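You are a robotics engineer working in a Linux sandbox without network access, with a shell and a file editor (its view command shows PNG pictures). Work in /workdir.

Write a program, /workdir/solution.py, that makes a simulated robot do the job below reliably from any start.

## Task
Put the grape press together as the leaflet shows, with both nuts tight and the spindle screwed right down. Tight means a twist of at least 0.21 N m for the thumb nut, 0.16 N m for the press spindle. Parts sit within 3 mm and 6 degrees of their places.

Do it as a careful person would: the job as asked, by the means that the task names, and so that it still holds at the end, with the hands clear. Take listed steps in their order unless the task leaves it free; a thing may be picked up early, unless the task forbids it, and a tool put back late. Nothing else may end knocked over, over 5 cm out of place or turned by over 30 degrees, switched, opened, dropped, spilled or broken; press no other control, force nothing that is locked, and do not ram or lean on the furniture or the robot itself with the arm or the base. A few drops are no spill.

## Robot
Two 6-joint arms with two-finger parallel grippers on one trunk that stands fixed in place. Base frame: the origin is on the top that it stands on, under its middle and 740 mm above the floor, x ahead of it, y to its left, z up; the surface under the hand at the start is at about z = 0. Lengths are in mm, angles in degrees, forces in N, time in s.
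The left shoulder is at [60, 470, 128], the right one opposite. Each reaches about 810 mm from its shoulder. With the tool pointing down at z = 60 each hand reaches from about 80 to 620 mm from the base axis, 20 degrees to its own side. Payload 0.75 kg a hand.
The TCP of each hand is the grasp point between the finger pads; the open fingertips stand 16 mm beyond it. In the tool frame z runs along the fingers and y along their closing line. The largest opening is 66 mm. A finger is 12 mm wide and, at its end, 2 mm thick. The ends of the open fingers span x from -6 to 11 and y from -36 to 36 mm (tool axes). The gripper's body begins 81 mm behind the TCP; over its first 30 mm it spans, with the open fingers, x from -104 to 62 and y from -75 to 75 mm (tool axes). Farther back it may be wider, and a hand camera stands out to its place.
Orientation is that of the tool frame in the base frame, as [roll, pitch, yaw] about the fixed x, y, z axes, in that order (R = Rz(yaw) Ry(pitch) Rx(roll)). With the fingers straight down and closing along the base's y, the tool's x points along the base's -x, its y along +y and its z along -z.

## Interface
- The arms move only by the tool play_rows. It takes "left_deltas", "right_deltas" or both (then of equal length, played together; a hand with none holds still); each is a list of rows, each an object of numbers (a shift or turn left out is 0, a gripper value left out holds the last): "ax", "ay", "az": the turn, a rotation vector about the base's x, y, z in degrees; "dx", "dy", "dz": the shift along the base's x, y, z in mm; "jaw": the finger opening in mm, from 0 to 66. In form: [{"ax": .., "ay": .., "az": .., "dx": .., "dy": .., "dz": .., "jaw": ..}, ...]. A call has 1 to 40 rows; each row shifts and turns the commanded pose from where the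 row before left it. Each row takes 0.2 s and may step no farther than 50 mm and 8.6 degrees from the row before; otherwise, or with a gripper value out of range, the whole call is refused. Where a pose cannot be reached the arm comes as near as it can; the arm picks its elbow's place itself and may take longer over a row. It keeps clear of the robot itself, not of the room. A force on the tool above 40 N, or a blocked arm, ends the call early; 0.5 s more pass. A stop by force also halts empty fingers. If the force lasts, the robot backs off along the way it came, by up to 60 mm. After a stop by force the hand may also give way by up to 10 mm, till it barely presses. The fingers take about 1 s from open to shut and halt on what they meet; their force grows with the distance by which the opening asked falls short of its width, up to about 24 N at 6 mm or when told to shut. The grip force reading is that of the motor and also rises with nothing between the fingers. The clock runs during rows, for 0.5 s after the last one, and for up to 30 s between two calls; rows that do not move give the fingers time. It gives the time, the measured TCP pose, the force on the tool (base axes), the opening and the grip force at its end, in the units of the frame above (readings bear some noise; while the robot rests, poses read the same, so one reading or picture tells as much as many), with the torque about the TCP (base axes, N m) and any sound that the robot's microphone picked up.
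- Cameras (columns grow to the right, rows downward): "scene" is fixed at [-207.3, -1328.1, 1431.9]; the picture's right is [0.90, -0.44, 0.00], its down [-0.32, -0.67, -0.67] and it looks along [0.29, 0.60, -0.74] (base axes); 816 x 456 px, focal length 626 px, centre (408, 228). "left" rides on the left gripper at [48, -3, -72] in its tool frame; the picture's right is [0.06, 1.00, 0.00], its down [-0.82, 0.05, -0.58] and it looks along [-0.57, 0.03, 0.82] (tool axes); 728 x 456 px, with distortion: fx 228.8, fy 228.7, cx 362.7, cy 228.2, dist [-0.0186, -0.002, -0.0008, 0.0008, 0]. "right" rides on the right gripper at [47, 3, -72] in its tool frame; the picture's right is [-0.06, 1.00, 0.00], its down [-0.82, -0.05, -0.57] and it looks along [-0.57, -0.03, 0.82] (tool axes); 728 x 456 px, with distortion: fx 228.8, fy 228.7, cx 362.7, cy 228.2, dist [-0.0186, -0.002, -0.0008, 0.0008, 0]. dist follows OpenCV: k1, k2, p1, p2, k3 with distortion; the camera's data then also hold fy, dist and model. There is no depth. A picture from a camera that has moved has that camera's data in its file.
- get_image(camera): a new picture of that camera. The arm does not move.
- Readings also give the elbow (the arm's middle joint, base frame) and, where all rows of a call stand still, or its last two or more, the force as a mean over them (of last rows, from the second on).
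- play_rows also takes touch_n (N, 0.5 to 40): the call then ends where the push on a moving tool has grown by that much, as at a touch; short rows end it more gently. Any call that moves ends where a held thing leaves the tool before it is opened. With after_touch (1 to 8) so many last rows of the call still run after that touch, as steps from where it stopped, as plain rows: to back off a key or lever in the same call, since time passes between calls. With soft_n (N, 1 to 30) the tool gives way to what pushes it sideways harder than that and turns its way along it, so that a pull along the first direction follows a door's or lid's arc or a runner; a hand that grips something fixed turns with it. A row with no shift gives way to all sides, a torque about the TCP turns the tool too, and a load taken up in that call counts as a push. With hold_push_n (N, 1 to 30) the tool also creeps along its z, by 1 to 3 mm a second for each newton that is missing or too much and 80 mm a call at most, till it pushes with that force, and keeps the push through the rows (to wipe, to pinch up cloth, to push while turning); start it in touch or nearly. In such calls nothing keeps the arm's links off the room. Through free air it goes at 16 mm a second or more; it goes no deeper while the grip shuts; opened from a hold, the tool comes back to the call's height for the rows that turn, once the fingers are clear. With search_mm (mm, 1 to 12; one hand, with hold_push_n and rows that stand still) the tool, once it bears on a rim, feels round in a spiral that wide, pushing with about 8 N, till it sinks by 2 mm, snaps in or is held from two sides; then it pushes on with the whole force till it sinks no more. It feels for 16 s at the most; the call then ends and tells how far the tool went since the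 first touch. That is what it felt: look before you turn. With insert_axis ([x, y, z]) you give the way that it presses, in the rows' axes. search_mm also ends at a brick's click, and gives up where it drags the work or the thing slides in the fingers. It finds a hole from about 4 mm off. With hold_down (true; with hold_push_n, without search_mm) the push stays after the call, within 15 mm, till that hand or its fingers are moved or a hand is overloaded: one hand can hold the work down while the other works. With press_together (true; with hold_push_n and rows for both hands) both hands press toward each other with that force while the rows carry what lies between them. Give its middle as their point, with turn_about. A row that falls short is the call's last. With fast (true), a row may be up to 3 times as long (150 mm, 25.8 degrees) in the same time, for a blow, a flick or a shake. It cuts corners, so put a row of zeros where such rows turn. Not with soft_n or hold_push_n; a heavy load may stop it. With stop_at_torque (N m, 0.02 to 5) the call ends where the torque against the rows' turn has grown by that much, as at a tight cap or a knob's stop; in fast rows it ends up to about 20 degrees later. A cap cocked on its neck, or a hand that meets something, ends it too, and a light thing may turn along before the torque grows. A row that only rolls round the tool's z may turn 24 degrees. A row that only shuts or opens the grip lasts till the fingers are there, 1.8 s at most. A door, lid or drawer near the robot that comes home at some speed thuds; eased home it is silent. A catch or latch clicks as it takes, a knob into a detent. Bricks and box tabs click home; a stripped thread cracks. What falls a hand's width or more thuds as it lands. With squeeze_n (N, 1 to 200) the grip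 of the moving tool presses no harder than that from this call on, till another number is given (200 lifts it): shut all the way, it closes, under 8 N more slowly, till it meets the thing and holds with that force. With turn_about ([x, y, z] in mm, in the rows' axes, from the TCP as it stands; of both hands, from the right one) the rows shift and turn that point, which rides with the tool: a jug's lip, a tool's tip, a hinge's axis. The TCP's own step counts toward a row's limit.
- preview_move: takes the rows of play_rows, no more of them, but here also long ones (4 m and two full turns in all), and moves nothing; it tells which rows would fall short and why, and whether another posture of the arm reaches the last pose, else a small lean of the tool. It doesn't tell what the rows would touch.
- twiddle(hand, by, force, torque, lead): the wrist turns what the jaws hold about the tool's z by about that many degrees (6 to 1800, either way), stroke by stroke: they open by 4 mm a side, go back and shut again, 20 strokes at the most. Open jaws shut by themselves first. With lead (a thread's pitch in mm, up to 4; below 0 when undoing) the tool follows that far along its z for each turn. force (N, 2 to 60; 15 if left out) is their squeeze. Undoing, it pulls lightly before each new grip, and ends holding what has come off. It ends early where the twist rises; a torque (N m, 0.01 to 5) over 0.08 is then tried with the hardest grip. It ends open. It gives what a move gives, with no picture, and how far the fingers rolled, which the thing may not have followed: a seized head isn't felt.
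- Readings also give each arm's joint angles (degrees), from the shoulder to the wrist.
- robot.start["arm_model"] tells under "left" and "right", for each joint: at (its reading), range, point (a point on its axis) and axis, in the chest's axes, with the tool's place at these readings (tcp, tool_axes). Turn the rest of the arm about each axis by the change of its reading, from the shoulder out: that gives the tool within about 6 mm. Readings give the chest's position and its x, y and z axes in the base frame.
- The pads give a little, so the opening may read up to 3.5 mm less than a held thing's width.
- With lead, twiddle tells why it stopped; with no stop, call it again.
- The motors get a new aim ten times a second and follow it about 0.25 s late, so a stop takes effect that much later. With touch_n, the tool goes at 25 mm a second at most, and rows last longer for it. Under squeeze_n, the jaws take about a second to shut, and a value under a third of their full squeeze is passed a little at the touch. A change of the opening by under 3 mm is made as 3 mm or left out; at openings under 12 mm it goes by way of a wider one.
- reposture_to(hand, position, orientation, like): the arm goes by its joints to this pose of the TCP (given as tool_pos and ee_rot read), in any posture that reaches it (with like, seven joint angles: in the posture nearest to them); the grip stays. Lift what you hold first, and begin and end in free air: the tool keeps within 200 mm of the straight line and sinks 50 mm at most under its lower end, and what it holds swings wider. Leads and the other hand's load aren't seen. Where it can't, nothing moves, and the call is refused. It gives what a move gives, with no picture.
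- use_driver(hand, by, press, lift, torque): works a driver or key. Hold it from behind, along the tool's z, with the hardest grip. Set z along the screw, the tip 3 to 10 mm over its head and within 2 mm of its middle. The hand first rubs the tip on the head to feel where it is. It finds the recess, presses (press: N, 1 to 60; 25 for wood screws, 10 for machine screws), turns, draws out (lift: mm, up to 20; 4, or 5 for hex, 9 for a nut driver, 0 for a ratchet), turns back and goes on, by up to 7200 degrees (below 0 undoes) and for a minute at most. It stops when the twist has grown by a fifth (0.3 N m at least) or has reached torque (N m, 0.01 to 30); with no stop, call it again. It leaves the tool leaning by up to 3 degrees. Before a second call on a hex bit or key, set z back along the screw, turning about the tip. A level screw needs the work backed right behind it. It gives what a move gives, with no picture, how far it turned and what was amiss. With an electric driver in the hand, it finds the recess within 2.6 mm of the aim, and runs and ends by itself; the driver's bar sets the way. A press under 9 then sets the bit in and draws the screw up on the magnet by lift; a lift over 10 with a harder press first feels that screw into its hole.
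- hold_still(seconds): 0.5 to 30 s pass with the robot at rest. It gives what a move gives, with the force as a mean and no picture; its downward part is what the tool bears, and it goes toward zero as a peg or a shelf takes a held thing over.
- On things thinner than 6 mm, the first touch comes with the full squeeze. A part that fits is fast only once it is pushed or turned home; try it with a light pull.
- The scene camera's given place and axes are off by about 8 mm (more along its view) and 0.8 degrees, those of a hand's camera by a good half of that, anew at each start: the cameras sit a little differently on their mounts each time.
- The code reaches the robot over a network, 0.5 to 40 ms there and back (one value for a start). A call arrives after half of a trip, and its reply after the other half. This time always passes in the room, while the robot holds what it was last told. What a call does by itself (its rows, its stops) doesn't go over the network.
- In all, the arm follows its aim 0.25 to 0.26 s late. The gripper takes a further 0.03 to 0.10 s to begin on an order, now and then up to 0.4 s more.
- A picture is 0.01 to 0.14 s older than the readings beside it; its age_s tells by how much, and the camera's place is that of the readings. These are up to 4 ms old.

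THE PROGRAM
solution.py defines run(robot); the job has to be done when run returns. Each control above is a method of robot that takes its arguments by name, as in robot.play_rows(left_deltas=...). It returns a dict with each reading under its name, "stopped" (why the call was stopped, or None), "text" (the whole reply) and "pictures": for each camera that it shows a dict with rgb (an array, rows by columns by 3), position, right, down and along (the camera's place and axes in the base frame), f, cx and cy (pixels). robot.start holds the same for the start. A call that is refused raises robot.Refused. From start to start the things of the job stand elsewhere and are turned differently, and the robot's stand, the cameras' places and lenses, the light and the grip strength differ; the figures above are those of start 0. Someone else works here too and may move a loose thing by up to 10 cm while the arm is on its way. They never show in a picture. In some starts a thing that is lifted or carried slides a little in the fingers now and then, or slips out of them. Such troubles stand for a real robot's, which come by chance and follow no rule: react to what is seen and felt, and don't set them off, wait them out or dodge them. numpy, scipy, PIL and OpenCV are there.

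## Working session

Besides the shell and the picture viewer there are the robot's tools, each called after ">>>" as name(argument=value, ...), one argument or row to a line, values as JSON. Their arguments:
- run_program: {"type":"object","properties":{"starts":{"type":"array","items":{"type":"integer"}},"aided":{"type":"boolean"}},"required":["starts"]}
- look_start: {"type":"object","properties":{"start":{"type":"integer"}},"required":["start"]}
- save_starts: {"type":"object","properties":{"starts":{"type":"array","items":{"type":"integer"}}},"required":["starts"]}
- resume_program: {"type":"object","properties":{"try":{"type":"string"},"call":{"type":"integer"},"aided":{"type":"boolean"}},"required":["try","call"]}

Start 0 reads:
time: 0.0
left_tool_pos: [289.2, 23.3, 231.3]
left_ee_rot: [179.3, -0.4, 179.9]
left_force: [-0.6, 0.5, -0.3]
left_ft_torque: [0.01, 0.0, 0.0]
left_finger_gap: 66.0
left_finger_force: 0.0
left_joint angles: [62.8, 34.3, 0.0, 38.4, 0.0, 108.1, 62.7]
left_elbow: [160.0, 276.1, 341.9]
right_tool_pos: [300.4, -188.9, 280.4]
right_ee_rot: [-179.6, -0.3, -180.0]
right_force: [-0.9, 0.2, -0.1]
right_ft_torque: [-0.01, 0.03, 0.03]
right_finger_gap: 66.0
right_finger_force: 0.1
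right_joint angles: [49.5, 3.4, 0.0, 75.8, 0.0, 101.3, 49.4]
right_elbow: [110.0, -411.0, 424.1]
chest position: [0.0, 0.0, 128.1]
chest axes: [[1.0, -0.0002, 0.0], [0.0002, 1.0, 0.0], [0.0, 0.0, 1.0]]
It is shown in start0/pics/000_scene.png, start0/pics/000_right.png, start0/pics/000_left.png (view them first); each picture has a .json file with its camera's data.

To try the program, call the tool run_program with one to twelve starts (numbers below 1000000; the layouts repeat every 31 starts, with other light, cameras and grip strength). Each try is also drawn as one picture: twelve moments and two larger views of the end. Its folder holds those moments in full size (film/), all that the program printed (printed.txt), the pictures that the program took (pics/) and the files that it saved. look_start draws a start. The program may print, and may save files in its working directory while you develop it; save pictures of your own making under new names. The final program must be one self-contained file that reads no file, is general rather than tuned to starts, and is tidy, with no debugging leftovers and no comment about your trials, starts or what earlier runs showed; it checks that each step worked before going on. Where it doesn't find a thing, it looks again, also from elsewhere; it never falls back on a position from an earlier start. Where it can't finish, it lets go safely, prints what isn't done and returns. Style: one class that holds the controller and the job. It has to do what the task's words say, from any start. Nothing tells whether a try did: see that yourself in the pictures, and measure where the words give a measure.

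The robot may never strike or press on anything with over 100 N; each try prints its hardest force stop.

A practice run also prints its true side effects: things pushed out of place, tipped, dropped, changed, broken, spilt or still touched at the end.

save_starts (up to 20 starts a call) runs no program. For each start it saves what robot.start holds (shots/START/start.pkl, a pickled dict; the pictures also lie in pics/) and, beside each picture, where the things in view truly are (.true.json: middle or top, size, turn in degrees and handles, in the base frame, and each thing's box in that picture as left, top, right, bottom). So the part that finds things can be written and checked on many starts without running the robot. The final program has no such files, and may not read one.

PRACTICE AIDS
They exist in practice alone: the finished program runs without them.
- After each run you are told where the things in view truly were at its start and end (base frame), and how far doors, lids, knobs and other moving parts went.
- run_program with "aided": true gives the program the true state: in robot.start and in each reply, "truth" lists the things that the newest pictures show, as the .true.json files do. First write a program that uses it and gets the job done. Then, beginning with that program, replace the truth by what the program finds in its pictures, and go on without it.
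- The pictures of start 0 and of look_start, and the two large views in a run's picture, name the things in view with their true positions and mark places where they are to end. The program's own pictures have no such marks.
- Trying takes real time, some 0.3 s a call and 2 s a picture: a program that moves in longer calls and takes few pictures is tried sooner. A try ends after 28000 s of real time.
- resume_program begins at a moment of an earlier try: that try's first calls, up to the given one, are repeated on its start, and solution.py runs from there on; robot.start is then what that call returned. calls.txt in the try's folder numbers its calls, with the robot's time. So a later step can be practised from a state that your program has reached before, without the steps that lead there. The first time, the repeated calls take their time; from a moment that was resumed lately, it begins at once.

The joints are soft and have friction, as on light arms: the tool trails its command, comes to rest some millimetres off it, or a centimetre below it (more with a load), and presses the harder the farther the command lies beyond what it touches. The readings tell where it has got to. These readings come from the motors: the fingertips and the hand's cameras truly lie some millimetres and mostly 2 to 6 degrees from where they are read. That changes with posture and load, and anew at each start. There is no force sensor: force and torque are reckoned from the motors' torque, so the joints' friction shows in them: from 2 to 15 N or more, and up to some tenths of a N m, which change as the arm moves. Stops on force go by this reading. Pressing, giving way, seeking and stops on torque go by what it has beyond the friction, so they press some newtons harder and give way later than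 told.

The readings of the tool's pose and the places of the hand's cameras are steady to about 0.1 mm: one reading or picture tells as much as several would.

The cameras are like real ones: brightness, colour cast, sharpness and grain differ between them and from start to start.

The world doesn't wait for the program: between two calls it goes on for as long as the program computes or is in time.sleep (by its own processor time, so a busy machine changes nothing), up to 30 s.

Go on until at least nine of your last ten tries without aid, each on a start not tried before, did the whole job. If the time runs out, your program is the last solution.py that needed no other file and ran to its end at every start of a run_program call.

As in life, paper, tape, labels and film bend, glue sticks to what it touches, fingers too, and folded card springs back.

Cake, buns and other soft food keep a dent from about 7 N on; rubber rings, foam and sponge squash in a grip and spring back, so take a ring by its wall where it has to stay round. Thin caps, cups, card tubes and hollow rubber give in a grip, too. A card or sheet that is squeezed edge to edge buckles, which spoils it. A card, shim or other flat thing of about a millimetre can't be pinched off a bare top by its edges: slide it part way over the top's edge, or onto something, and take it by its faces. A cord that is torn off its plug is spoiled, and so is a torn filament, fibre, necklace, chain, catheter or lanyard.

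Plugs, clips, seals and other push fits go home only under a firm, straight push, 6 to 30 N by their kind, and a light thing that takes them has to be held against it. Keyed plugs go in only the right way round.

```bash
cd /workdir; ls -laR . | head -50; for f in start0/pics/*.json; do echo $f; cat $f; echo; done; nproc; free -g; python3 -V; pip list 2>/dev/null
```

```text
.:
total 16
drwxr-xr-x  4 agent agent 4096 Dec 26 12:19 .
drwxr-xr-x 22 root  root  4096 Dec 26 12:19 ..
drwxr-xr-x  2 agent agent 4096 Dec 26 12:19 pics
drwxr-xr-x  3 agent agent 4096 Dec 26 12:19 start0

./pics:
total 8
drwxr-xr-x 2 agent agent 4096 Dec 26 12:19 .
drwxr-xr-x 4 agent agent 4096 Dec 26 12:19 ..

./start0:
total 12
drwxr-xr-x 3 agent agent 4096 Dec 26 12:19 .
drwxr-xr-x 4 agent agent 4096 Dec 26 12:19 ..
drwxr-xr-x 2 agent agent 4096 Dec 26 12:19 pics

./start0/pics:
total 1512
drwxr-xr-x 2 agent agent   4096 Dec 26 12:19 .
drwxr-xr-x 3 agent agent   4096 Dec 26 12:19 ..
-rw-r--r-- 1 agent agent    273 Jan  1  1970 000_left.json
-rw-r--r-- 1 agent agent 426553 Jan  1  1970 000_left.png
-rw-r--r-- 1 agent agent    274 Jan  1  1970 000_right.json
-rw-r--r-- 1 agent agent 538220 Jan  1  1970 000_right.png
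-rw-r--r-- 1 agent agent    196 Jan  1  1970 000_scene.json
-rw-r--r-- 1 agent agent 556288 Jan  1  1970 000_scene.png
start0/pics/000_left.json
{"position": [241.2, 19.5, 303.0], "right": [-0.0581, 0.9982, 0.0125], "down": [0.8205, 0.0407, 0.5702], "along": [0.5687, 0.0434, -0.8214], "f": 228.8, "cx": 362.7, "cy": 228.2, "fy": 228.7, "dist": [-0.0186, -0.002, -0.0008, 0.0008, 0], "model": "radial", "age_s": 0.082}
start0/pics/000_right.json
{"position": [253.6, -186.5, 352.2], "right": [0.0601, 0.9982, -0.0071], "down": [0.8201, -0.0454, 0.5704], "along": [0.569, -0.04, -0.8214], "f": 228.8, "cx": 362.7, "cy": 228.2, "fy": 228.7, "dist": [-0.0186, -0.002, -0.0008, 0.0008, 0], "model": "radial", "age_s": 0.076}
start0/pics/000_scene.json
{"position": [-207.3, -1328.1, 1431.9], "right": [0.9, -0.4359, 0.0], "down": [-0.3244, -0.6698, -0.6679], "along": [0.2912, 0.6011, -0.7442], "f": 626.4, "cx": 408.0, "cy": 228.0, "age_s": 0.101}
2
               total        used        free      shared  buff/cache   available
Mem:               3           0           3           0           0           3
Swap:              0           0           0
Python 3.13.15
```

View /workdir/start0/pics/000_scene.png

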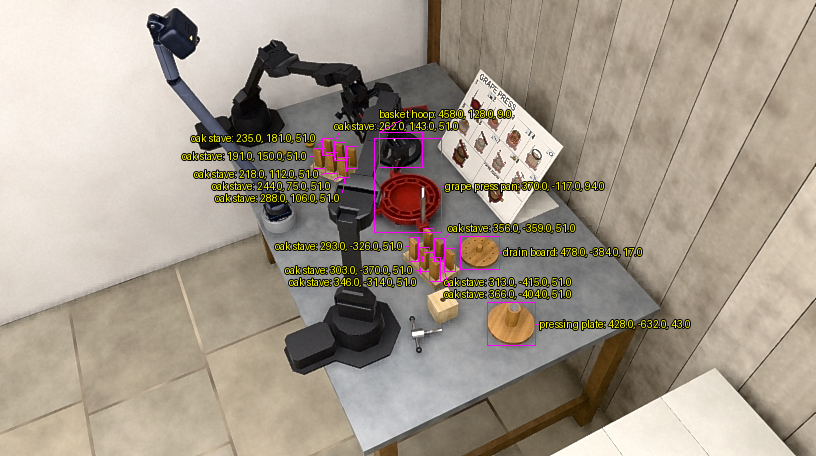

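View /workdir/start0/pics/000_right.png

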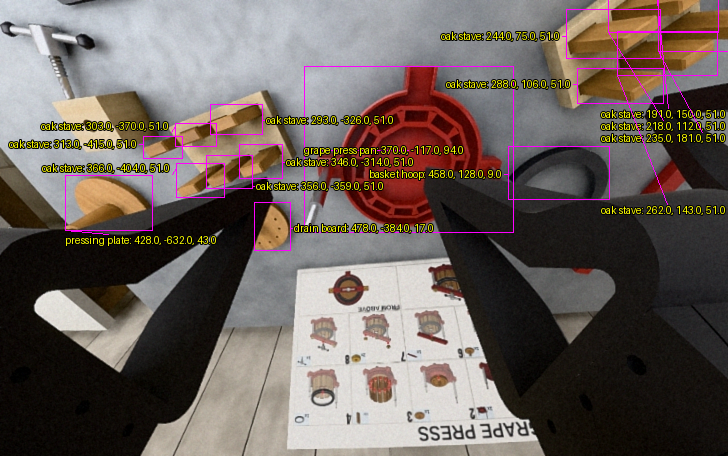

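View /workdir/start0/pics/000_left.png

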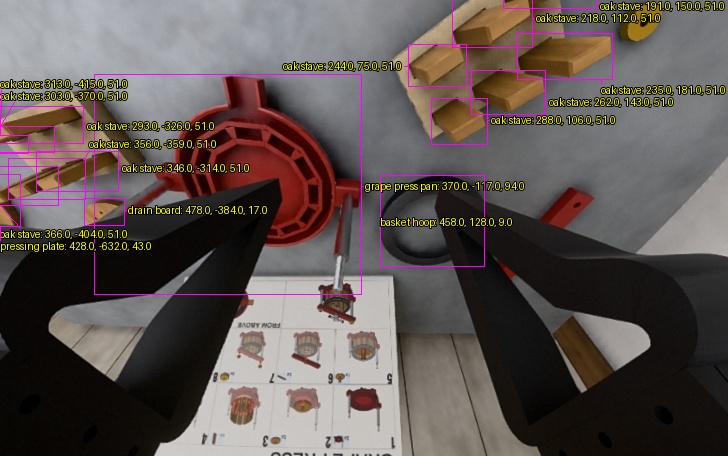

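>>> save_starts(
  starts=[0,1,2,3,4,5,6,7,8,9,10,11,12,13,14,15],
)

```text
shots/0: start.pkl, pics/000_scene.true.json, pics/000_right.true.json, pics/000_left.true.json
shots/1: start.pkl, pics/000_scene.true.json, pics/000_right.true.json, pics/000_left.true.json
shots/2: start.pkl, pics/000_scene.true.json, pics/000_right.true.json, pics/000_left.true.json
shots/3: start.pkl, pics/000_scene.true.json, pics/000_right.true.json, pics/000_left.true.json
shots/4: start.pkl, pics/000_scene.true.json, pics/000_right.true.json, pics/000_left.true.json
shots/5: start.pkl, pics/000_scene.true.json, pics/000_right.true.json, pics/000_left.true.json
shots/6: start.pkl, pics/000_scene.true.json, pics/000_right.true.json, pics/000_left.true.json
shots/7: start.pkl, pics/000_scene.true.json, pics/000_right.true.json, pics/000_left.true.json
shots/8: start.pkl, pics/000_scene.true.json, pics/000_right.true.json, pics/000_left.true.json
shots/9: start.pkl, pics/000_scene.true.json, pics/000_right.true.json, pics/000_left.true.json
shots/10: start.pkl, pics/000_scene.true.json, pics/000_right.true.json, pics/000_left.true.json
shots/11: start.pkl, pics/000_scene.true.json, pics/000_right.true.json, pics/000_left.true.json
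shots/12: start.pkl, pics/000_scene.true.json, pics/000_right.true.json, pics/000_left.true.json
shots/13: start.pkl, pics/000_scene.true.json, pics/000_right.true.json, pics/000_left.true.json
shots/14: start.pkl, pics/000_scene.true.json, pics/000_right.true.json, pics/000_left.true.json
shots/15: start.pkl, pics/000_scene.true.json, pics/000_right.true.json, pics/000_left.true.json
```

>>> look_start(
  start=1,
)

```text
time: 0.0
left_tool_pos: [343.2, 88.7, 233.0]
left_ee_rot: [179.5, -0.5, 179.9]
left_force: [0.4, 0.9, -0.2]
left_ft_torque: [-0.03, -0.01, 0.0]
left_finger_gap: 66.1
left_finger_force: 0.1
left_joint angles: [53.4, 25.6, 0.0, 52.8, 0.1, 102.2, 53.2]
left_elbow: [170.2, 323.1, 373.1]
right_tool_pos: [348.2, -232.3, 254.4]
right_ee_rot: [-179.5, -0.5, -179.9]
right_force: [0.0, -1.0, -0.7]
right_ft_torque: [0.06, 0.02, 0.04]
right_finger_gap: 66.1
right_finger_force: 0.1
right_joint angles: [39.5, 3.5, 0.0, 80.7, -0.1, 96.5, 39.4]
right_elbow: [119.9, -420.8, 424.1]
chest position: [0.1, 0.0, 128.1]
chest axes: [[1.0, -0.0002, 0.0], [0.0002, 1.0, 0.0], [0.0, 0.0, 1.0]]
pictures: runs/002_start1/pics/000_scene.png, runs/002_start1/pics/000_right.png, runs/002_start1/pics/000_left.png
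```

```bash
cd /workdir; ls shots/0 shots/0/pics; for f in shots/0/pics/*.true.json; do echo $f; cat $f; echo; done; python3 -c "
import pickle
d=pickle.load(open('shots/0/start.pkl','rb'))
for k,v in d.items():
    if k=='pictures':
        for c,p in v.items(): print(c,{a:(b if a!='rgb' else b.shape) for a,b in p.items()})
    else: print(k,repr(v))
"; python3 -c "
import cv2,scipy,numpy,PIL;print(cv2.__version__,scipy.__version__,numpy.__version__,PIL.__version__)"; python3 -c "import matplotlib"; python3 -c "import mujoco"; which gcc g++
```

```text
shots/0:
pics
start.pkl

shots/0/pics:
000_left.json
000_left.png
000_left.true.json
000_right.json
000_right.png
000_right.true.json
000_scene.json
000_scene.png
000_scene.true.json
shots/0/pics/000_left.true.json
{"time_s": 0.0, "things": [{"name": "grape press pan", "centre": [370.0, -117.0, 94.0], "size": [262.0, 222.0, 188.0], "yaw": -95.0, "tilt": 0, "foot_top_z": [0.0, 188.0], "box": [94, 74, 361, 294]}, {"name": "drain board", "centre": [478.0, -384.0, 17.0], "size": [113.0, 113.0, 34.0], "yaw": 18.0, "tilt": 0, "foot_top_z": [0.0, 34.0], "box": [84, 198, 124, 225]}, {"name": "oak stave", "centre": [191.0, 150.0, 51.0], "size": [28.0, 12.0, 90.0], "yaw": -55.0, "tilt": 0, "foot_top_z": [6.0, 96.0], "box": [503, -31, 596, 8]}, {"name": "oak stave", "centre": [218.0, 112.0, 51.0], "size": [28.0, 12.0, 90.0], "yaw": -55.0, "tilt": 0, "foot_top_z": [6.0, 96.0], "box": [452, -6, 532, 47]}, {"name": "oak stave", "centre": [244.0, 75.0, 51.0], "size": [28.0, 12.0, 90.0], "yaw": -55.0, "tilt": 0, "foot_top_z": [6.0, 96.0], "box": [408, 44, 466, 86]}, {"name": "oak stave", "centre": [235.0, 181.0, 51.0], "size": [28.0, 12.0, 90.0], "yaw": -55.0, "tilt": 0, "foot_top_z": [6.0, 96.0], "box": [517, 33, 612, 79]}, {"name": "oak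 stave", "centre": [262.0, 143.0, 51.0], "size": [28.0, 12.0, 90.0], "yaw": -55.0, "tilt": 0, "foot_top_z": [6.0, 96.0], "box": [471, 70, 545, 114]}, {"name": "oak stave", "centre": [288.0, 106.0, 51.0], "size": [28.0, 12.0, 90.0], "yaw": -55.0, "tilt": 0, "foot_top_z": [6.0, 96.0], "box": [431, 98, 487, 144]}, {"name": "oak stave", "centre": [293.0, -326.0, 51.0], "size": [28.0, 12.0, 90.0], "yaw": -78.0, "tilt": 0, "foot_top_z": [6.0, 96.0], "box": [-15, 106, 83, 143]}, {"name": "oak stave", "centre": [303.0, -370.0, 51.0], "size": [28.0, 12.0, 90.0], "yaw": -78.0, "tilt": 0, "foot_top_z": [6.0, 96.0], "box": [-26, 126, 54, 152]}, {"name": "oak stave", "centre": [313.0, -415.0, 51.0], "size": [28.0, 12.0, 90.0], "yaw": -78.0, "tilt": 0, "foot_top_z": [6.0, 96.0], "box": [-26, 135, 28, 153]}, {"name": "oak stave", "centre": [346.0, -314.0, 51.0], "size": [28.0, 12.0, 90.0], "yaw": -78.0, "tilt": 0, "foot_top_z": [6.0, 96.0], "box": [36, 151, 118, 191]}, {"name": "oak stave", "centre": [356.0, -359.0, 51.0], "size": [28.0, 12.0, 90.0], "yaw": -78.0, "tilt": 0, "foot_top_z": [6.0, 96.0], "box": [8, 158, 85, 199]}, {"name": "oak stave", "centre": [366.0, -404.0, 51.0], "size": [28.0, 12.0, 90.0], "yaw": -78.0, "tilt": 0, "foot_top_z": [6.0, 96.0], "box": [-17, 166, 58, 205]}, {"name": "basket hoop", "centre": [458.0, 128.0, 9.0], "size": [168.0, 168.0, 18.0], "yaw": -90.0, "tilt": 0, "foot_top_z": [0.0, 18.0], "box": [380, 175, 484, 266]}, {"name": "pressing plate", "centre": [428.0, -632.0, 43.0], "size": [125.0, 125.0, 85.0], "yaw": 34.0, "tilt": 0, "foot_top_z": [0.0, 85.0], "box": [-28, 174, 20, 226]}]}
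shots/0/pics/000_right.true.json
{"time_s": 0.0, "things": [{"name": "grape press pan", "centre": [370.0, -117.0, 94.0], "size": [262.0, 222.0, 188.0], "yaw": -95.0, "tilt": 0, "foot_top_z": [0.0, 188.0], "box": [304, 66, 513, 232]}, {"name": "drain board", "centre": [478.0, -384.0, 17.0], "size": [113.0, 113.0, 34.0], "yaw": 18.0, "tilt": 0, "foot_top_z": [0.0, 34.0], "box": [254, 202, 290, 250]}, {"name": "oak stave", "centre": [191.0, 150.0, 51.0], "size": [28.0, 12.0, 90.0], "yaw": -55.0, "tilt": 0, "foot_top_z": [6.0, 96.0], "box": [656, -20, 680, -9]}, {"name": "oak stave", "centre": [218.0, 112.0, 51.0], "size": [28.0, 12.0, 90.0], "yaw": -55.0, "tilt": 0, "foot_top_z": [6.0, 96.0], "box": [608, -25, 718, 32]}, {"name": "oak stave", "centre": [244.0, 75.0, 51.0], "size": [28.0, 12.0, 90.0], "yaw": -55.0, "tilt": 0, "foot_top_z": [6.0, 96.0], "box": [566, 9, 660, 58]}, {"name": "oak stave", "centre": [235.0, 181.0, 51.0], "size": [28.0, 12.0, 90.0], "yaw": -55.0, "tilt": 0, "foot_top_z": [6.0, 96.0], "box": [658, -4, 746, 51]}, {"name": "oak stave", "centre": [262.0, 143.0, 51.0], "size": [28.0, 12.0, 90.0], "yaw": -55.0, "tilt": 0, "foot_top_z": [6.0, 96.0], "box": [617, 31, 717, 75]}, {"name": "oak stave", "centre": [288.0, 106.0, 51.0], "size": [28.0, 12.0, 90.0], "yaw": -55.0, "tilt": 0, "foot_top_z": [6.0, 96.0], "box": [577, 68, 663, 103]}, {"name": "oak stave", "centre": [293.0, -326.0, 51.0], "size": [28.0, 12.0, 90.0], "yaw": -78.0, "tilt": 0, "foot_top_z": [6.0, 96.0], "box": [210, 104, 262, 134]}, {"name": "oak stave", "centre": [303.0, -370.0, 51.0], "size": [28.0, 12.0, 90.0], "yaw": -78.0, "tilt": 0, "foot_top_z": [6.0, 96.0], "box": [175, 123, 216, 146]}, {"name": "oak stave", "centre": [313.0, -415.0, 51.0], "size": [28.0, 12.0, 90.0], "yaw": -78.0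, "tilt": 0, "foot_top_z": [6.0, 96.0], "box": [143, 136, 182, 158]}, {"name": "oak stave", "centre": [346.0, -314.0, 51.0], "size": [28.0, 12.0, 90.0], "yaw": -78.0, "tilt": 0, "foot_top_z": [6.0, 96.0], "box": [239, 144, 282, 178]}, {"name": "oak stave", "centre": [356.0, -359.0, 51.0], "size": [28.0, 12.0, 90.0], "yaw": -78.0, "tilt": 0, "foot_top_z": [6.0, 96.0], "box": [206, 155, 252, 188]}, {"name": "oak stave", "centre": [366.0, -404.0, 51.0], "size": [28.0, 12.0, 90.0], "yaw": -78.0, "tilt": 0, "foot_top_z": [6.0, 96.0], "box": [176, 163, 224, 197]}, {"name": "basket hoop", "centre": [458.0, 128.0, 9.0], "size": [168.0, 168.0, 18.0], "yaw": -90.0, "tilt": 0, "foot_top_z": [0.0, 18.0], "box": [508, 146, 609, 199]}, {"name": "pressing plate", "centre": [428.0, -632.0, 43.0], "size": [125.0, 125.0, 85.0], "yaw": 34.0, "tilt": 0, "foot_top_z": [0.0, 85.0], "box": [65, 175, 152, 230]}]}
shots/0/pics/000_scene.true.json
{"time_s": 0.0, "things": [{"name": "grape press pan", "centre": [370.0, -117.0, 94.0], "size": [262.0, 222.0, 188.0], "yaw": -95.0, "tilt": 0, "foot_top_z": [0.0, 188.0], "box": [374, 138, 441, 232]}, {"name": "drain board", "centre": [478.0, -384.0, 17.0], "size": [113.0, 113.0, 34.0], "yaw": 18.0, "tilt": 0, "foot_top_z": [0.0, 34.0], "box": [460, 236, 499, 269]}, {"name": "oak stave", "centre": [191.0, 150.0, 51.0], "size": [28.0, 12.0, 90.0], "yaw": -55.0, "tilt": 0, "foot_top_z": [6.0, 96.0], "box": [313, 148, 325, 168]}, {"name": "oak stave", "centre": [218.0, 112.0, 51.0], "size": [28.0, 12.0, 90.0], "yaw": -55.0, "tilt": 0, "foot_top_z": [6.0, 96.0], "box": [325, 152, 337, 173]}, {"name": "oak stave", "centre": [244.0, 75.0, 51.0], "size": [28.0, 12.0, 90.0], "yaw": -55.0, "tilt": 0, "foot_top_z": [6.0, 96.0], "box": [337, 157, 349, 177]}, {"name":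 "oak stave", "centre": [235.0, 181.0, 51.0], "size": [28.0, 12.0, 90.0], "yaw": -55.0, "tilt": 0, "foot_top_z": [6.0, 96.0], "box": [322, 138, 333, 155]}, {"name": "oak stave", "centre": [262.0, 143.0, 51.0], "size": [28.0, 12.0, 90.0], "yaw": -55.0, "tilt": 0, "foot_top_z": [6.0, 96.0], "box": [334, 142, 345, 160]}, {"name": "oak stave", "centre": [288.0, 106.0, 51.0], "size": [28.0, 12.0, 90.0], "yaw": -55.0, "tilt": 0, "foot_top_z": [6.0, 96.0], "box": [346, 146, 357, 168]}, {"name": "oak stave", "centre": [293.0, -326.0, 51.0], "size": [28.0, 12.0, 90.0], "yaw": -78.0, "tilt": 0, "foot_top_z": [6.0, 96.0], "box": [409, 237, 418, 261]}, {"name": "oak stave", "centre": [303.0, -370.0, 51.0], "size": [28.0, 12.0, 90.0], "yaw": -78.0, "tilt": 0, "foot_top_z": [6.0, 96.0], "box": [419, 247, 429, 271]}, {"name": "oak stave", "centre": [313.0, -415.0, 51.0], "size": [28.0, 12.0, 90.0], "yaw": -78.0, "tilt": 0, "foot_top_z": [6.0, 96.0], "box": [429, 257, 440, 281]}, {"name": "oak stave", "centre": [346.0, -314.0, 51.0], "size": [28.0, 12.0, 90.0], "yaw": -78.0, "tilt": 0, "foot_top_z": [6.0, 96.0], "box": [423, 228, 433, 252]}, {"name": "oak stave", "centre": [356.0, -359.0, 51.0], "size": [28.0, 12.0, 90.0], "yaw": -78.0, "tilt": 0, "foot_top_z": [6.0, 96.0], "box": [434, 238, 444, 261]}, {"name": "oak stave", "centre": [366.0, -404.0, 51.0], "size": [28.0, 12.0, 90.0], "yaw": -78.0, "tilt": 0, "foot_top_z": [6.0, 96.0], "box": [444, 248, 455, 271]}, {"name": "basket hoop", "centre": [458.0, 128.0, 9.0], "size": [168.0, 168.0, 18.0], "yaw": -90.0, "tilt": 0, "foot_top_z": [0.0, 18.0], "box": [379, 132, 422, 167]}, {"name": "pressing plate", "centre": [428.0, -632.0, 43.0], "size": [125.0, 125.0, 85.0], "yaw": 34.0, "tilt": 0, "foot_top_z": [0.0, 85.0], "box": [487, 302, 535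, 345]}]}
stopped None
text 'time: 0.0\nleft_tool_pos: [289.2, 23.3, 231.3]\nleft_ee_rot: [179.3, -0.4, 179.9]\nleft_force: [-0.6, 0.5, -0.3]\nleft_ft_torque: [0.01, 0.0, 0.0]\nleft_finger_gap: 66.0\nleft_finger_force: 0.0\nleft_joint angles: [62.8, 34.3, 0.0, 38.4, 0.0, 108.1, 62.7]\nleft_elbow: [160.0, 276.1, 341.9]\nright_tool_pos: [300.4, -188.9, 280.4]\nright_ee_rot: [-179.6, -0.3, -180.0]\nright_force: [-0.9, 0.2, -0.1]\nright_ft_torque: [-0.01, 0.03, 0.03]\nright_finger_gap: 66.0\nright_finger_force: 0.1\nright_joint angles: [49.5, 3.4, 0.0, 75.8, 0.0, 101.3, 49.4]\nright_elbow: [110.0, -411.0, 424.1]\nchest position: [0.0, 0.0, 128.1]\nchest axes: [[1.0, -0.0002, 0.0], [0.0002, 1.0, 0.0], [0.0, 0.0, 1.0]]'
time 0.0
left_tool_pos [289.2, 23.3, 231.3]
left_ee_rot [179.3, -0.4, 179.9]
left_force [-0.6, 0.5, -0.3]
left_ft_torque [0.01, 0.0, 0.0]
left_finger_gap 66.0
left_finger_force 0.0
left_joint angles [62.8, 34.3, 0.0, 38.4, 0.0, 108.1, 62.7]
left_elbow [160.0, 276.1, 341.9]
right_tool_pos [300.4, -188.9, 280.4]
right_ee_rot [-179.6, -0.3, -180.0]
right_force [-0.9, 0.2, -0.1]
right_ft_torque [-0.01, 0.03, 0.03]
right_finger_gap 66.0
right_finger_force 0.1
right_joint angles [49.5, 3.4, 0.0, 75.8, 0.0, 101.3, 49.4]
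right_elbow [110.0, -411.0, 424.1]
chest position [0.0, 0.0, 128.1]
chest axes [[1.0, -0.0002, 0.0], [0.0002, 1.0, 0.0], [0.0, 0.0, 1.0]]
scene {'position': array([ -207.3, -1328.1,  1431.9]), 'right': array([ 0.9   , -0.4359,  0.    ]), 'down': array([-0.3244, -0.6698, -0.6679]), 'along': array([ 0.2912,  0.6011, -0.7442]), 'f': 626.4, 'cx': 408.0, 'cy': 228.0, 'age_s': 0.101, 'rgb': (456, 816, 3)}
right {'position': array([ 253.6, -186.5,  352.2]), 'right': array([ 0.0601,  0.9982, -0.0071]), 'down': array([ 0.8201, -0.0454,  0.5704]), 'along': array([ 0.569 , -0.04  , -0.8214]), 'f': 228.8, 'cx': 362.7, 'cy': 228.2, 'fy': 228.7, 'dist': array([-0.0186, -0.002 , -0.0008,  0.0008,  0.    ]), 'model': 'radial', 'age_s': 0.076, 'rgb': (456, 728, 3)}
left {'position': array([241.2,  19.5, 303. ]), 'right': array([-0.0581,  0.9982,  0.0125]), 'down': array([0.8205, 0.0407, 0.5702]), 'along': array([ 0.5687,  0.0434, -0.8214]), 'f': 228.8, 'cx': 362.7, 'cy': 228.2, 'fy': 228.7, 'dist': array([-0.0186, -0.002 , -0.0008,  0.0008,  0.    ]), 'model': 'radial', 'age_s': 0.082, 'rgb': (456, 728, 3)}
arm_model {'left': {'at': [62.83, 34.34, 0.0, 38.39, 0.04, 108.09, 62.71], 'range': [[-175.0, 175.0], [-104.0, 70.0], [0.0, 0.0], [2.0, 178.0], [-175.0, 175.0], [-105.0, 126.0], [-175.0, 175.0]], 'point': [[60.0, 470.0, -48.0], [60.0, 470.0, 0.0], [60.0, 470.0, 0.0], [159.7, 275.7, 214.1], [246.9, 105.8, 273.5], [290.5, 20.8, 303.2], [289.8, 22.1, 198.5]], 'axis': [[0.0, 0.0, -1.0], [0.8897, 0.4566, 0.0], [0.0, 0.0, 0.0], [0.8897, 0.4566, 0.0], [-0.4361, 0.8496, -0.2968], [0.8898, 0.4564, -0.0007], [0.0072, -0.0124, 0.9999]], 'slides': [False, False, False, False, False, False, False], 'tcp': [289.2, 23.3, 103.5], 'tool_axes': [[-1.0, 0.0015, 0.0064], [0.0016, 0.9999, 0.0124], [-0.0064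, 0.0124, -0.9999]]}, 'right': {'at': [49.48, 3.38, 0.0, 75.83, 0.03, 101.32, 49.45], 'range': [[-175.0, 175.0], [-104.0, 70.0], [0.0, 0.0], [2.0, 178.0], [-175.0, 175.0], [-105.0, 126.0], [-175.0, 175.0]], 'point': [[60.0, -470.0, -48.0], [60.0, -470.0, 0.0], [60.0, -470.0, 0.0], [110.1, -411.4, 296.0], [237.8, -262.0, 333.4], [301.6, -187.3, 352.1], [300.9, -188.0, 247.4]], 'axis': [[0.0, 0.0, 1.0], [-0.7602, 0.6497, 0.0], [0.0, 0.0, 0.0], [-0.7602, 0.6497, 0.0], [0.6382, 0.7468, 0.1871], [-0.7603, 0.6496, 0.0005], [-0.0065, -0.0067, -1.0]], 'slides': [False, False, False, False, False, False, False], 'tcp': [300.4, -188.7, 152.4], 'tool_axes': [[-1.0, 0.0001, 0.0057], [0.0, 1.0, -0.0067], [-0.0057, -0.0067, -1.0]]}}
4.12.0 1.16.1 2.3.5 12.3.0Traceback (most recent call last):
  File "<string>", line 1, in <module>
    import matplotlib
ModuleNotFoundError: No module named 'matplotlib'
which: no gcc in (/usr/local/sbin:/usr/local/bin:/usr/sbin:/usr/bin:/sbin:/bin)
which: no g++ in (/usr/local/sbin:/usr/local/bin:/usr/sbin:/usr/bin:/sbin:/bin)
```

View /workdir/runs/002_start1/pics/000_scene.png

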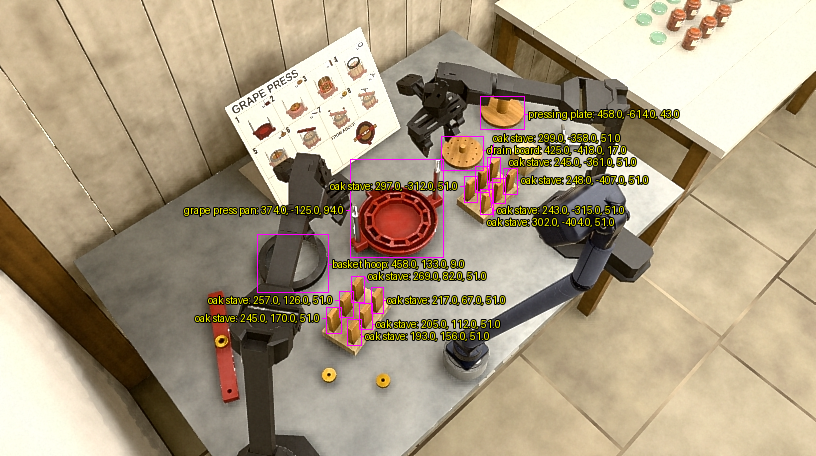

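```bash
cd /workdir; mkdir -p tmp dev; cat > dev/mont.py <<'E'
import sys,cv2,numpy as np
def mont(files,cols,out,scale=1.0,labels=None):
    ims=[cv2.imread(f) if isinstance(f,str) else f for f in files]
    ims=[cv2.resize(i,None,fx=scale,fy=scale,interpolation=cv2.INTER_AREA if scale<1 else cv2.INTER_CUBIC) for i in ims]
    h=max(i.shape[0] for i in ims);w=max(i.shape[1] for i in ims)
    rows=(len(ims)+cols-1)//cols
    M=np.zeros((rows*h,cols*w,3),np.uint8)
    for k,i in enumerate(ims):
        M[k//cols*h:k//cols*h+i.shape[0],k%cols*w:k%cols*w+i.shape[1]]=i
        l=labels[k] if labels else (files[k][-28:] if isinstance(files[k],str) else str(k))
        cv2.putText(M,l,(k%cols*w+3,k//cols*h+14),0,0.45,(0,255,255),1)
    cv2.imwrite(out,M)
if __name__=='__main__':
    mont(sys.argv[4:],int(sys.argv[2]),sys.argv[1],float(sys.argv[3]))
E
python3 dev/mont.py tmp/a.png 2 1 shots/{0,2,3,4,5,6}/pics/000_scene.png; python3 dev/mont.py tmp/b.png 2 1 shots/{7,8,9,10,11,12}/pics/000_scene.png
python3 - <<'E'
import json,pickle,numpy as np
for s in range(16):
    T={}
    for c in ['scene','left','right']:
        for t in json.load(open(f'/workdir/shots/{s}/pics/000_{c}.true.json'))['things']:
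            T[(t['name'],tuple(t['centre']))]=t
    d=pickle.load(open(f'/workdir/shots/{s}/start.pkl','rb'))
    print(s,d['left_tool_pos'],d['right_tool_pos'],d['pictures']['scene']['position'],d['pictures']['scene']['f'],d['pictures']['left']['f'],d['pictures']['left']['dist'],d['chest position'])
    st=[t for t in T.values() if t['name']=='oak stave']
    for t in T.values():
        if t['name']!='oak stave': print('    ',t['name'],t['centre'],t['size'],t['yaw'])
    for sg in (1,-1):
        q=[t for t in st if (t['centre'][1]+120)*sg>0]
        print('     staves',len(q),np.mean([t['centre'] for t in q],0).round(),q[0]['yaw'])
E
```

```text
0 [289.2, 23.3, 231.3] [300.4, -188.9, 280.4] [ -207.3 -1328.1  1431.9] 626.4 228.8 [-0.0186 -0.002  -0.0008  0.0008  0.    ] [0.0, 0.0, 128.1]
     grape press pan [370.0, -117.0, 94.0] [262.0, 222.0, 188.0] -95.0
     drain board [478.0, -384.0, 17.0] [113.0, 113.0, 34.0] 18.0
     basket hoop [458.0, 128.0, 9.0] [168.0, 168.0, 18.0] -90.0
     pressing plate [428.0, -632.0, 43.0] [125.0, 125.0, 85.0] 34.0
     staves 6 [240. 128.  51.] -55.0
     staves 6 [ 330. -365.   51.] -78.0
1 [343.2, 88.7, 233.0] [348.2, -232.3, 254.4] [-305.5  467.4 1317.6] 626.4 228.8 [-0.0186 -0.002  -0.0008  0.0008  0.    ] [0.1, 0.0, 128.1]
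     grape press pan [374.0, -125.0, 94.0] [262.0, 222.0, 188.0] 82.0
     drain board [425.0, -418.0, 17.0] [113.0, 113.0, 34.0] 122.0
     basket hoop [458.0, 133.0, 9.0] [168.0, 168.0, 18.0] 9.0
     pressing plate [458.0, -614.0, 43.0] [125.0, 125.0, 85.0] -178.0
     staves 6 [231. 119.  51.] -75.0
     staves 6 [ 272. -360.   51.] -87.0
2 [307.6, 174.9, 233.9] [279.3, -79.0, 263.7] [ -57.4 -944.  1075.3] 626.4 228.8 [-0.0186 -0.002  -0.0008  0.0008  0.    ] [0.1, -0.0, 128.0]
     grape press pan [287.0, 41.0, 94.0] [262.0, 222.0, 188.0] -175.0
     drain board [399.0, -166.0, 17.0] [113.0, 113.0, 34.0] -97.0
     basket hoop [451.0, 320.0, 9.0] [168.0, 168.0, 18.0] 88.0
     pressing plate [492.0, -361.0, 43.0] [125.0, 125.0, 85.0] -104.0
     staves 6 [242. 276.  51.] -75.0
     staves 6 [ 272. -241.   51.] -90.0
3 [422.7, 362.2, 234.3] [396.0, -470.4, 204.4] [  67.9 -603.7  966. ] 515.2 228.8 [-0.0186 -0.002  -0.0008  0.0008  0.    ] [0.0, -0.1, 128.0]
     grape press pan [308.0, 81.0, 94.0] [262.0, 222.0, 188.0] 179.0
     drain board [410.0, -125.0, 17.0] [113.0, 113.0, 34.0] -83.0
     basket hoop [363.0, 313.0, 9.0] [168.0, 168.0, 18.0] 1.0
     pressing plate [374.0, -385.0, 43.0] [125.0, 125.0, 85.0] -74.0
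     staves 8 [203. 203.  51.] -127.0
     staves 4 [ 283. -156.   51.] -86.0
4 [320.0, 151.4, 233.1] [327.4, -135.4, 276.6] [113.7 570.  969.9] 474.8 228.8 [-0.0186 -0.002  -0.0008  0.0008  0.    ] [-0.0, 0.0, 128.0]
     grape press pan [389.0, -6.0, 94.0] [262.0, 222.0, 188.0] -11.0
     drain board [549.0, -232.0, 17.0] [113.0, 113.0, 34.0] -100.0
     basket hoop [464.0, 243.0, 9.0] [168.0, 168.0, 18.0] -81.0
     pressing plate [549.0, -417.0, 43.0] [125.0, 125.0, 85.0] -111.0
     staves 6 [305. 220.  51.] -90.0
     staves 6 [ 330. -238.   51.] -87.0
5 [312.7, 279.0, 322.8] [288.9, -25.8, 232.1] [  -3.9 -909.6 1050.6] 626.4 228.8 [-0.0186 -0.002  -0.0008  0.0008  0.    ] [-0.1, 0.0, 127.9]
     grape press pan [401.0, 101.0, 94.0] [262.0, 222.0, 188.0] 175.0
     drain board [496.0, -169.0, 17.0] [113.0, 113.0, 34.0] -83.0
     basket hoop [460.0, 394.0, 9.0] [168.0, 168.0, 18.0] 11.0
     pressing plate [466.0, -333.0, 43.0] [125.0, 125.0, 85.0] 169.0
     staves 7 [291. 267.  51.] -93.0
     staves 5 [ 301. -160.   51.] -59.0
6 [332.1, 123.5, 233.3] [312.8, -167.5, 287.8] [ -67.1 -968.1 1208.5] 626.4 228.8 [-0.0186 -0.002  -0.0008  0.0008  0.    ] [0.1, -0.1, 128.1]
     grape press pan [289.0, -63.0, 94.0] [262.0, 222.0, 188.0] 12.0
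     drain board [459.0, -285.0, 17.0] [113.0, 113.0, 34.0] -105.0
     basket hoop [409.0, 188.0, 9.0] [168.0, 168.0, 18.0] 4.0
     pressing plate [516.0, -499.0, 43.0] [125.0, 125.0, 85.0] 121.0
     staves 6 [234. 172.  51.] -87.0
     staves 6 [ 282. -339.   51.] -77.0
7 [347.5, 70.3, 232.4] [312.3, -278.9, 335.8] [-13.1 432.8 956.9] 473.0 228.8 [-0.0186 -0.002  -0.0008  0.0008  0.    ] [0.1, 0.1, 128.1]
     grape press pan [433.0, -109.0, 94.0] [262.0, 222.0, 188.0] 87.0
     drain board [496.0, -341.0, 17.0] [113.0, 113.0, 34.0] 27.0
     basket hoop [476.0, 143.0, 9.0] [168.0, 168.0, 18.0] -176.0
     pressing plate [438.0, -550.0, 43.0] [125.0, 125.0, 85.0] 70.0
     staves 6 [229.  81.  51.] -73.0
     staves 6 [ 291. -365.   51.] -61.0
8 [286.3, 47.9, 275.4] [341.8, -241.3, 269.1] [ -619.4 -1364.3  1199.3] 626.4 228.8 [-0.0186 -0.002  -0.0008  0.0008  0.    ] [-0.0, 0.0, 127.9]
     grape press pan [434.0, -126.0, 94.0] [262.0, 222.0, 188.0] 88.0
     drain board [466.0, -393.0, 17.0] [113.0, 113.0, 34.0] -90.0
     basket hoop [486.0, 251.0, 9.0] [168.0, 168.0, 18.0] 92.0
     pressing plate [435.0, -609.0, 43.0] [125.0, 125.0, 85.0] -73.0
     staves 6 [180.  80.  51.] -65.0
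     staves 6 [ 328. -370.   51.] -92.0
9 [345.7, 80.4, 259.5] [348.4, -312.7, 285.5] [ -94.  -891.4 1197.1] 626.4 228.8 [-0.0186 -0.002  -0.0008  0.0008  0.    ] [0.0, 0.1, 128.1]
     grape press pan [299.0, -145.0, 94.0] [262.0, 222.0, 188.0] -179.0
     drain board [476.0, -379.0, 17.0] [113.0, 113.0, 34.0] -99.0
     basket hoop [596.0, 221.0, 9.0] [168.0, 168.0, 18.0] -30.0
     pressing plate [408.0, -549.0, 43.0] [125.0, 125.0, 85.0] 175.0
     staves 6 [325. 120.  51.] -94.0
     staves 6 [ 305. -360.   51.] -90.0
10 [373.5, 238.8, 234.5] [347.7, -66.3, 232.3] [ -178.3 -1387.   1248. ] 626.4 228.8 [-0.0186 -0.002  -0.0008  0.0008  0.    ] [0.2, -0.1, 127.9]
     grape press pan [374.0, 39.0, 94.0] [262.0, 222.0, 188.0] -90.0
     drain board [435.0, -186.0, 17.0] [113.0, 113.0, 34.0] -118.0
     basket hoop [425.0, 290.0, 9.0] [168.0, 168.0, 18.0] -90.0
     pressing plate [405.0, -386.0, 43.0] [125.0, 125.0, 85.0] -15.0
     staves 6 [134. 238.  51.] -99.0
     staves 6 [ 240. -192.   51.] -119.0
11 [312.3, 325.5, 302.1] [288.1, -29.9, 231.7] [ -149.4 -1027.9   852.2] 626.4 228.8 [-0.0186 -0.002  -0.0008  0.0008  0.    ] [0.0, -0.1, 128.2]
     grape press pan [332.0, 87.0, 94.0] [262.0, 222.0, 188.0] 172.0
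     drain board [466.0, -165.0, 17.0] [113.0, 113.0, 34.0] 31.0
     basket hoop [488.0, 322.0, 9.0] [168.0, 168.0, 18.0] -175.0
     pressing plate [648.0, -259.0, 43.0] [125.0, 125.0, 85.0] 18.0
     staves 7 [320. 264.  51.] -90.0
     staves 5 [ 216. -172.   51.] -76.0
12 [343.3, 89.0, 232.0] [318.9, -154.3, 234.3] [-113.3 -249.3 1204.7] 612.7 228.8 [-0.0186 -0.002  -0.0008  0.0008  0.    ] [0.1, 0.0, 128.1]
     grape press pan [340.0, -76.0, 94.0] [262.0, 222.0, 188.0] -5.0
     drain board [364.0, -360.0, 17.0] [113.0, 113.0, 34.0] 109.0
     basket hoop [420.0, 195.0, 9.0] [168.0, 168.0, 18.0] -102.0
     pressing plate [520.0, -512.0, 43.0] [125.0, 125.0, 85.0] 85.0
     staves 6 [199. 168.  51.] -93.0
     staves 6 [ 196. -310.   51.] -79.0
13 [319.1, 154.6, 280.0] [324.3, -142.6, 269.3] [ -281.6 -1165.9  1409.1] 626.4 228.8 [-0.0186 -0.002  -0.0008  0.0008  0.    ] [-0.0, 0.2, 128.0]
     grape press pan [347.0, -37.0, 94.0] [262.0, 222.0, 188.0] -91.0
     drain board [469.0, -262.0, 17.0] [113.0, 113.0, 34.0] -86.0
     basket hoop [521.0, 272.0, 9.0] [168.0, 168.0, 18.0] -6.0
     pressing plate [556.0, -431.0, 43.0] [125.0, 125.0, 85.0] -129.0
     staves 6 [311. 204.  51.] -95.0
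     staves 6 [ 331. -272.   51.] -93.0
14 [307.6, 175.6, 234.9] [334.0, -118.4, 269.2] [-115.9   67.4 1549.9] 626.4 228.8 [-0.0186 -0.002  -0.0008  0.0008  0.    ] [-0.1, -0.0, 128.0]
     grape press pan [322.0, -4.0, 94.0] [262.0, 222.0, 188.0] -168.0
     drain board [559.0, -256.0, 17.0] [113.0, 113.0, 34.0] 169.0
     basket hoop [597.0, 416.0, 9.0] [168.0, 168.0, 18.0] -15.0
     pressing plate [565.0, -458.0, 43.0] [125.0, 125.0, 85.0] 30.0
     staves 6 [296. 234.  51.] -87.0
     staves 6 [ 348. -262.   51.] -73.0
15 [290.5, 2.3, 231.8] [367.6, -326.8, 235.1] [ -145.2 -1122.9  1121.4] 626.4 228.8 [-0.0186 -0.002  -0.0008  0.0008  0.    ] [-0.1, 0.1, 128.1]
     grape press pan [264.0, -122.0, 94.0] [262.0, 222.0, 188.0] -10.0
     drain board [512.0, -347.0, 17.0] [113.0, 113.0, 34.0] -71.0
     basket hoop [464.0, 145.0, 9.0] [168.0, 168.0, 18.0] -107.0
     pressing plate [476.0, -600.0, 43.0] [125.0, 125.0, 85.0] 27.0
     staves 6 [295. 102.  51.] -88.0
     staves 6 [ 234. -384.   51.] -66.0
```

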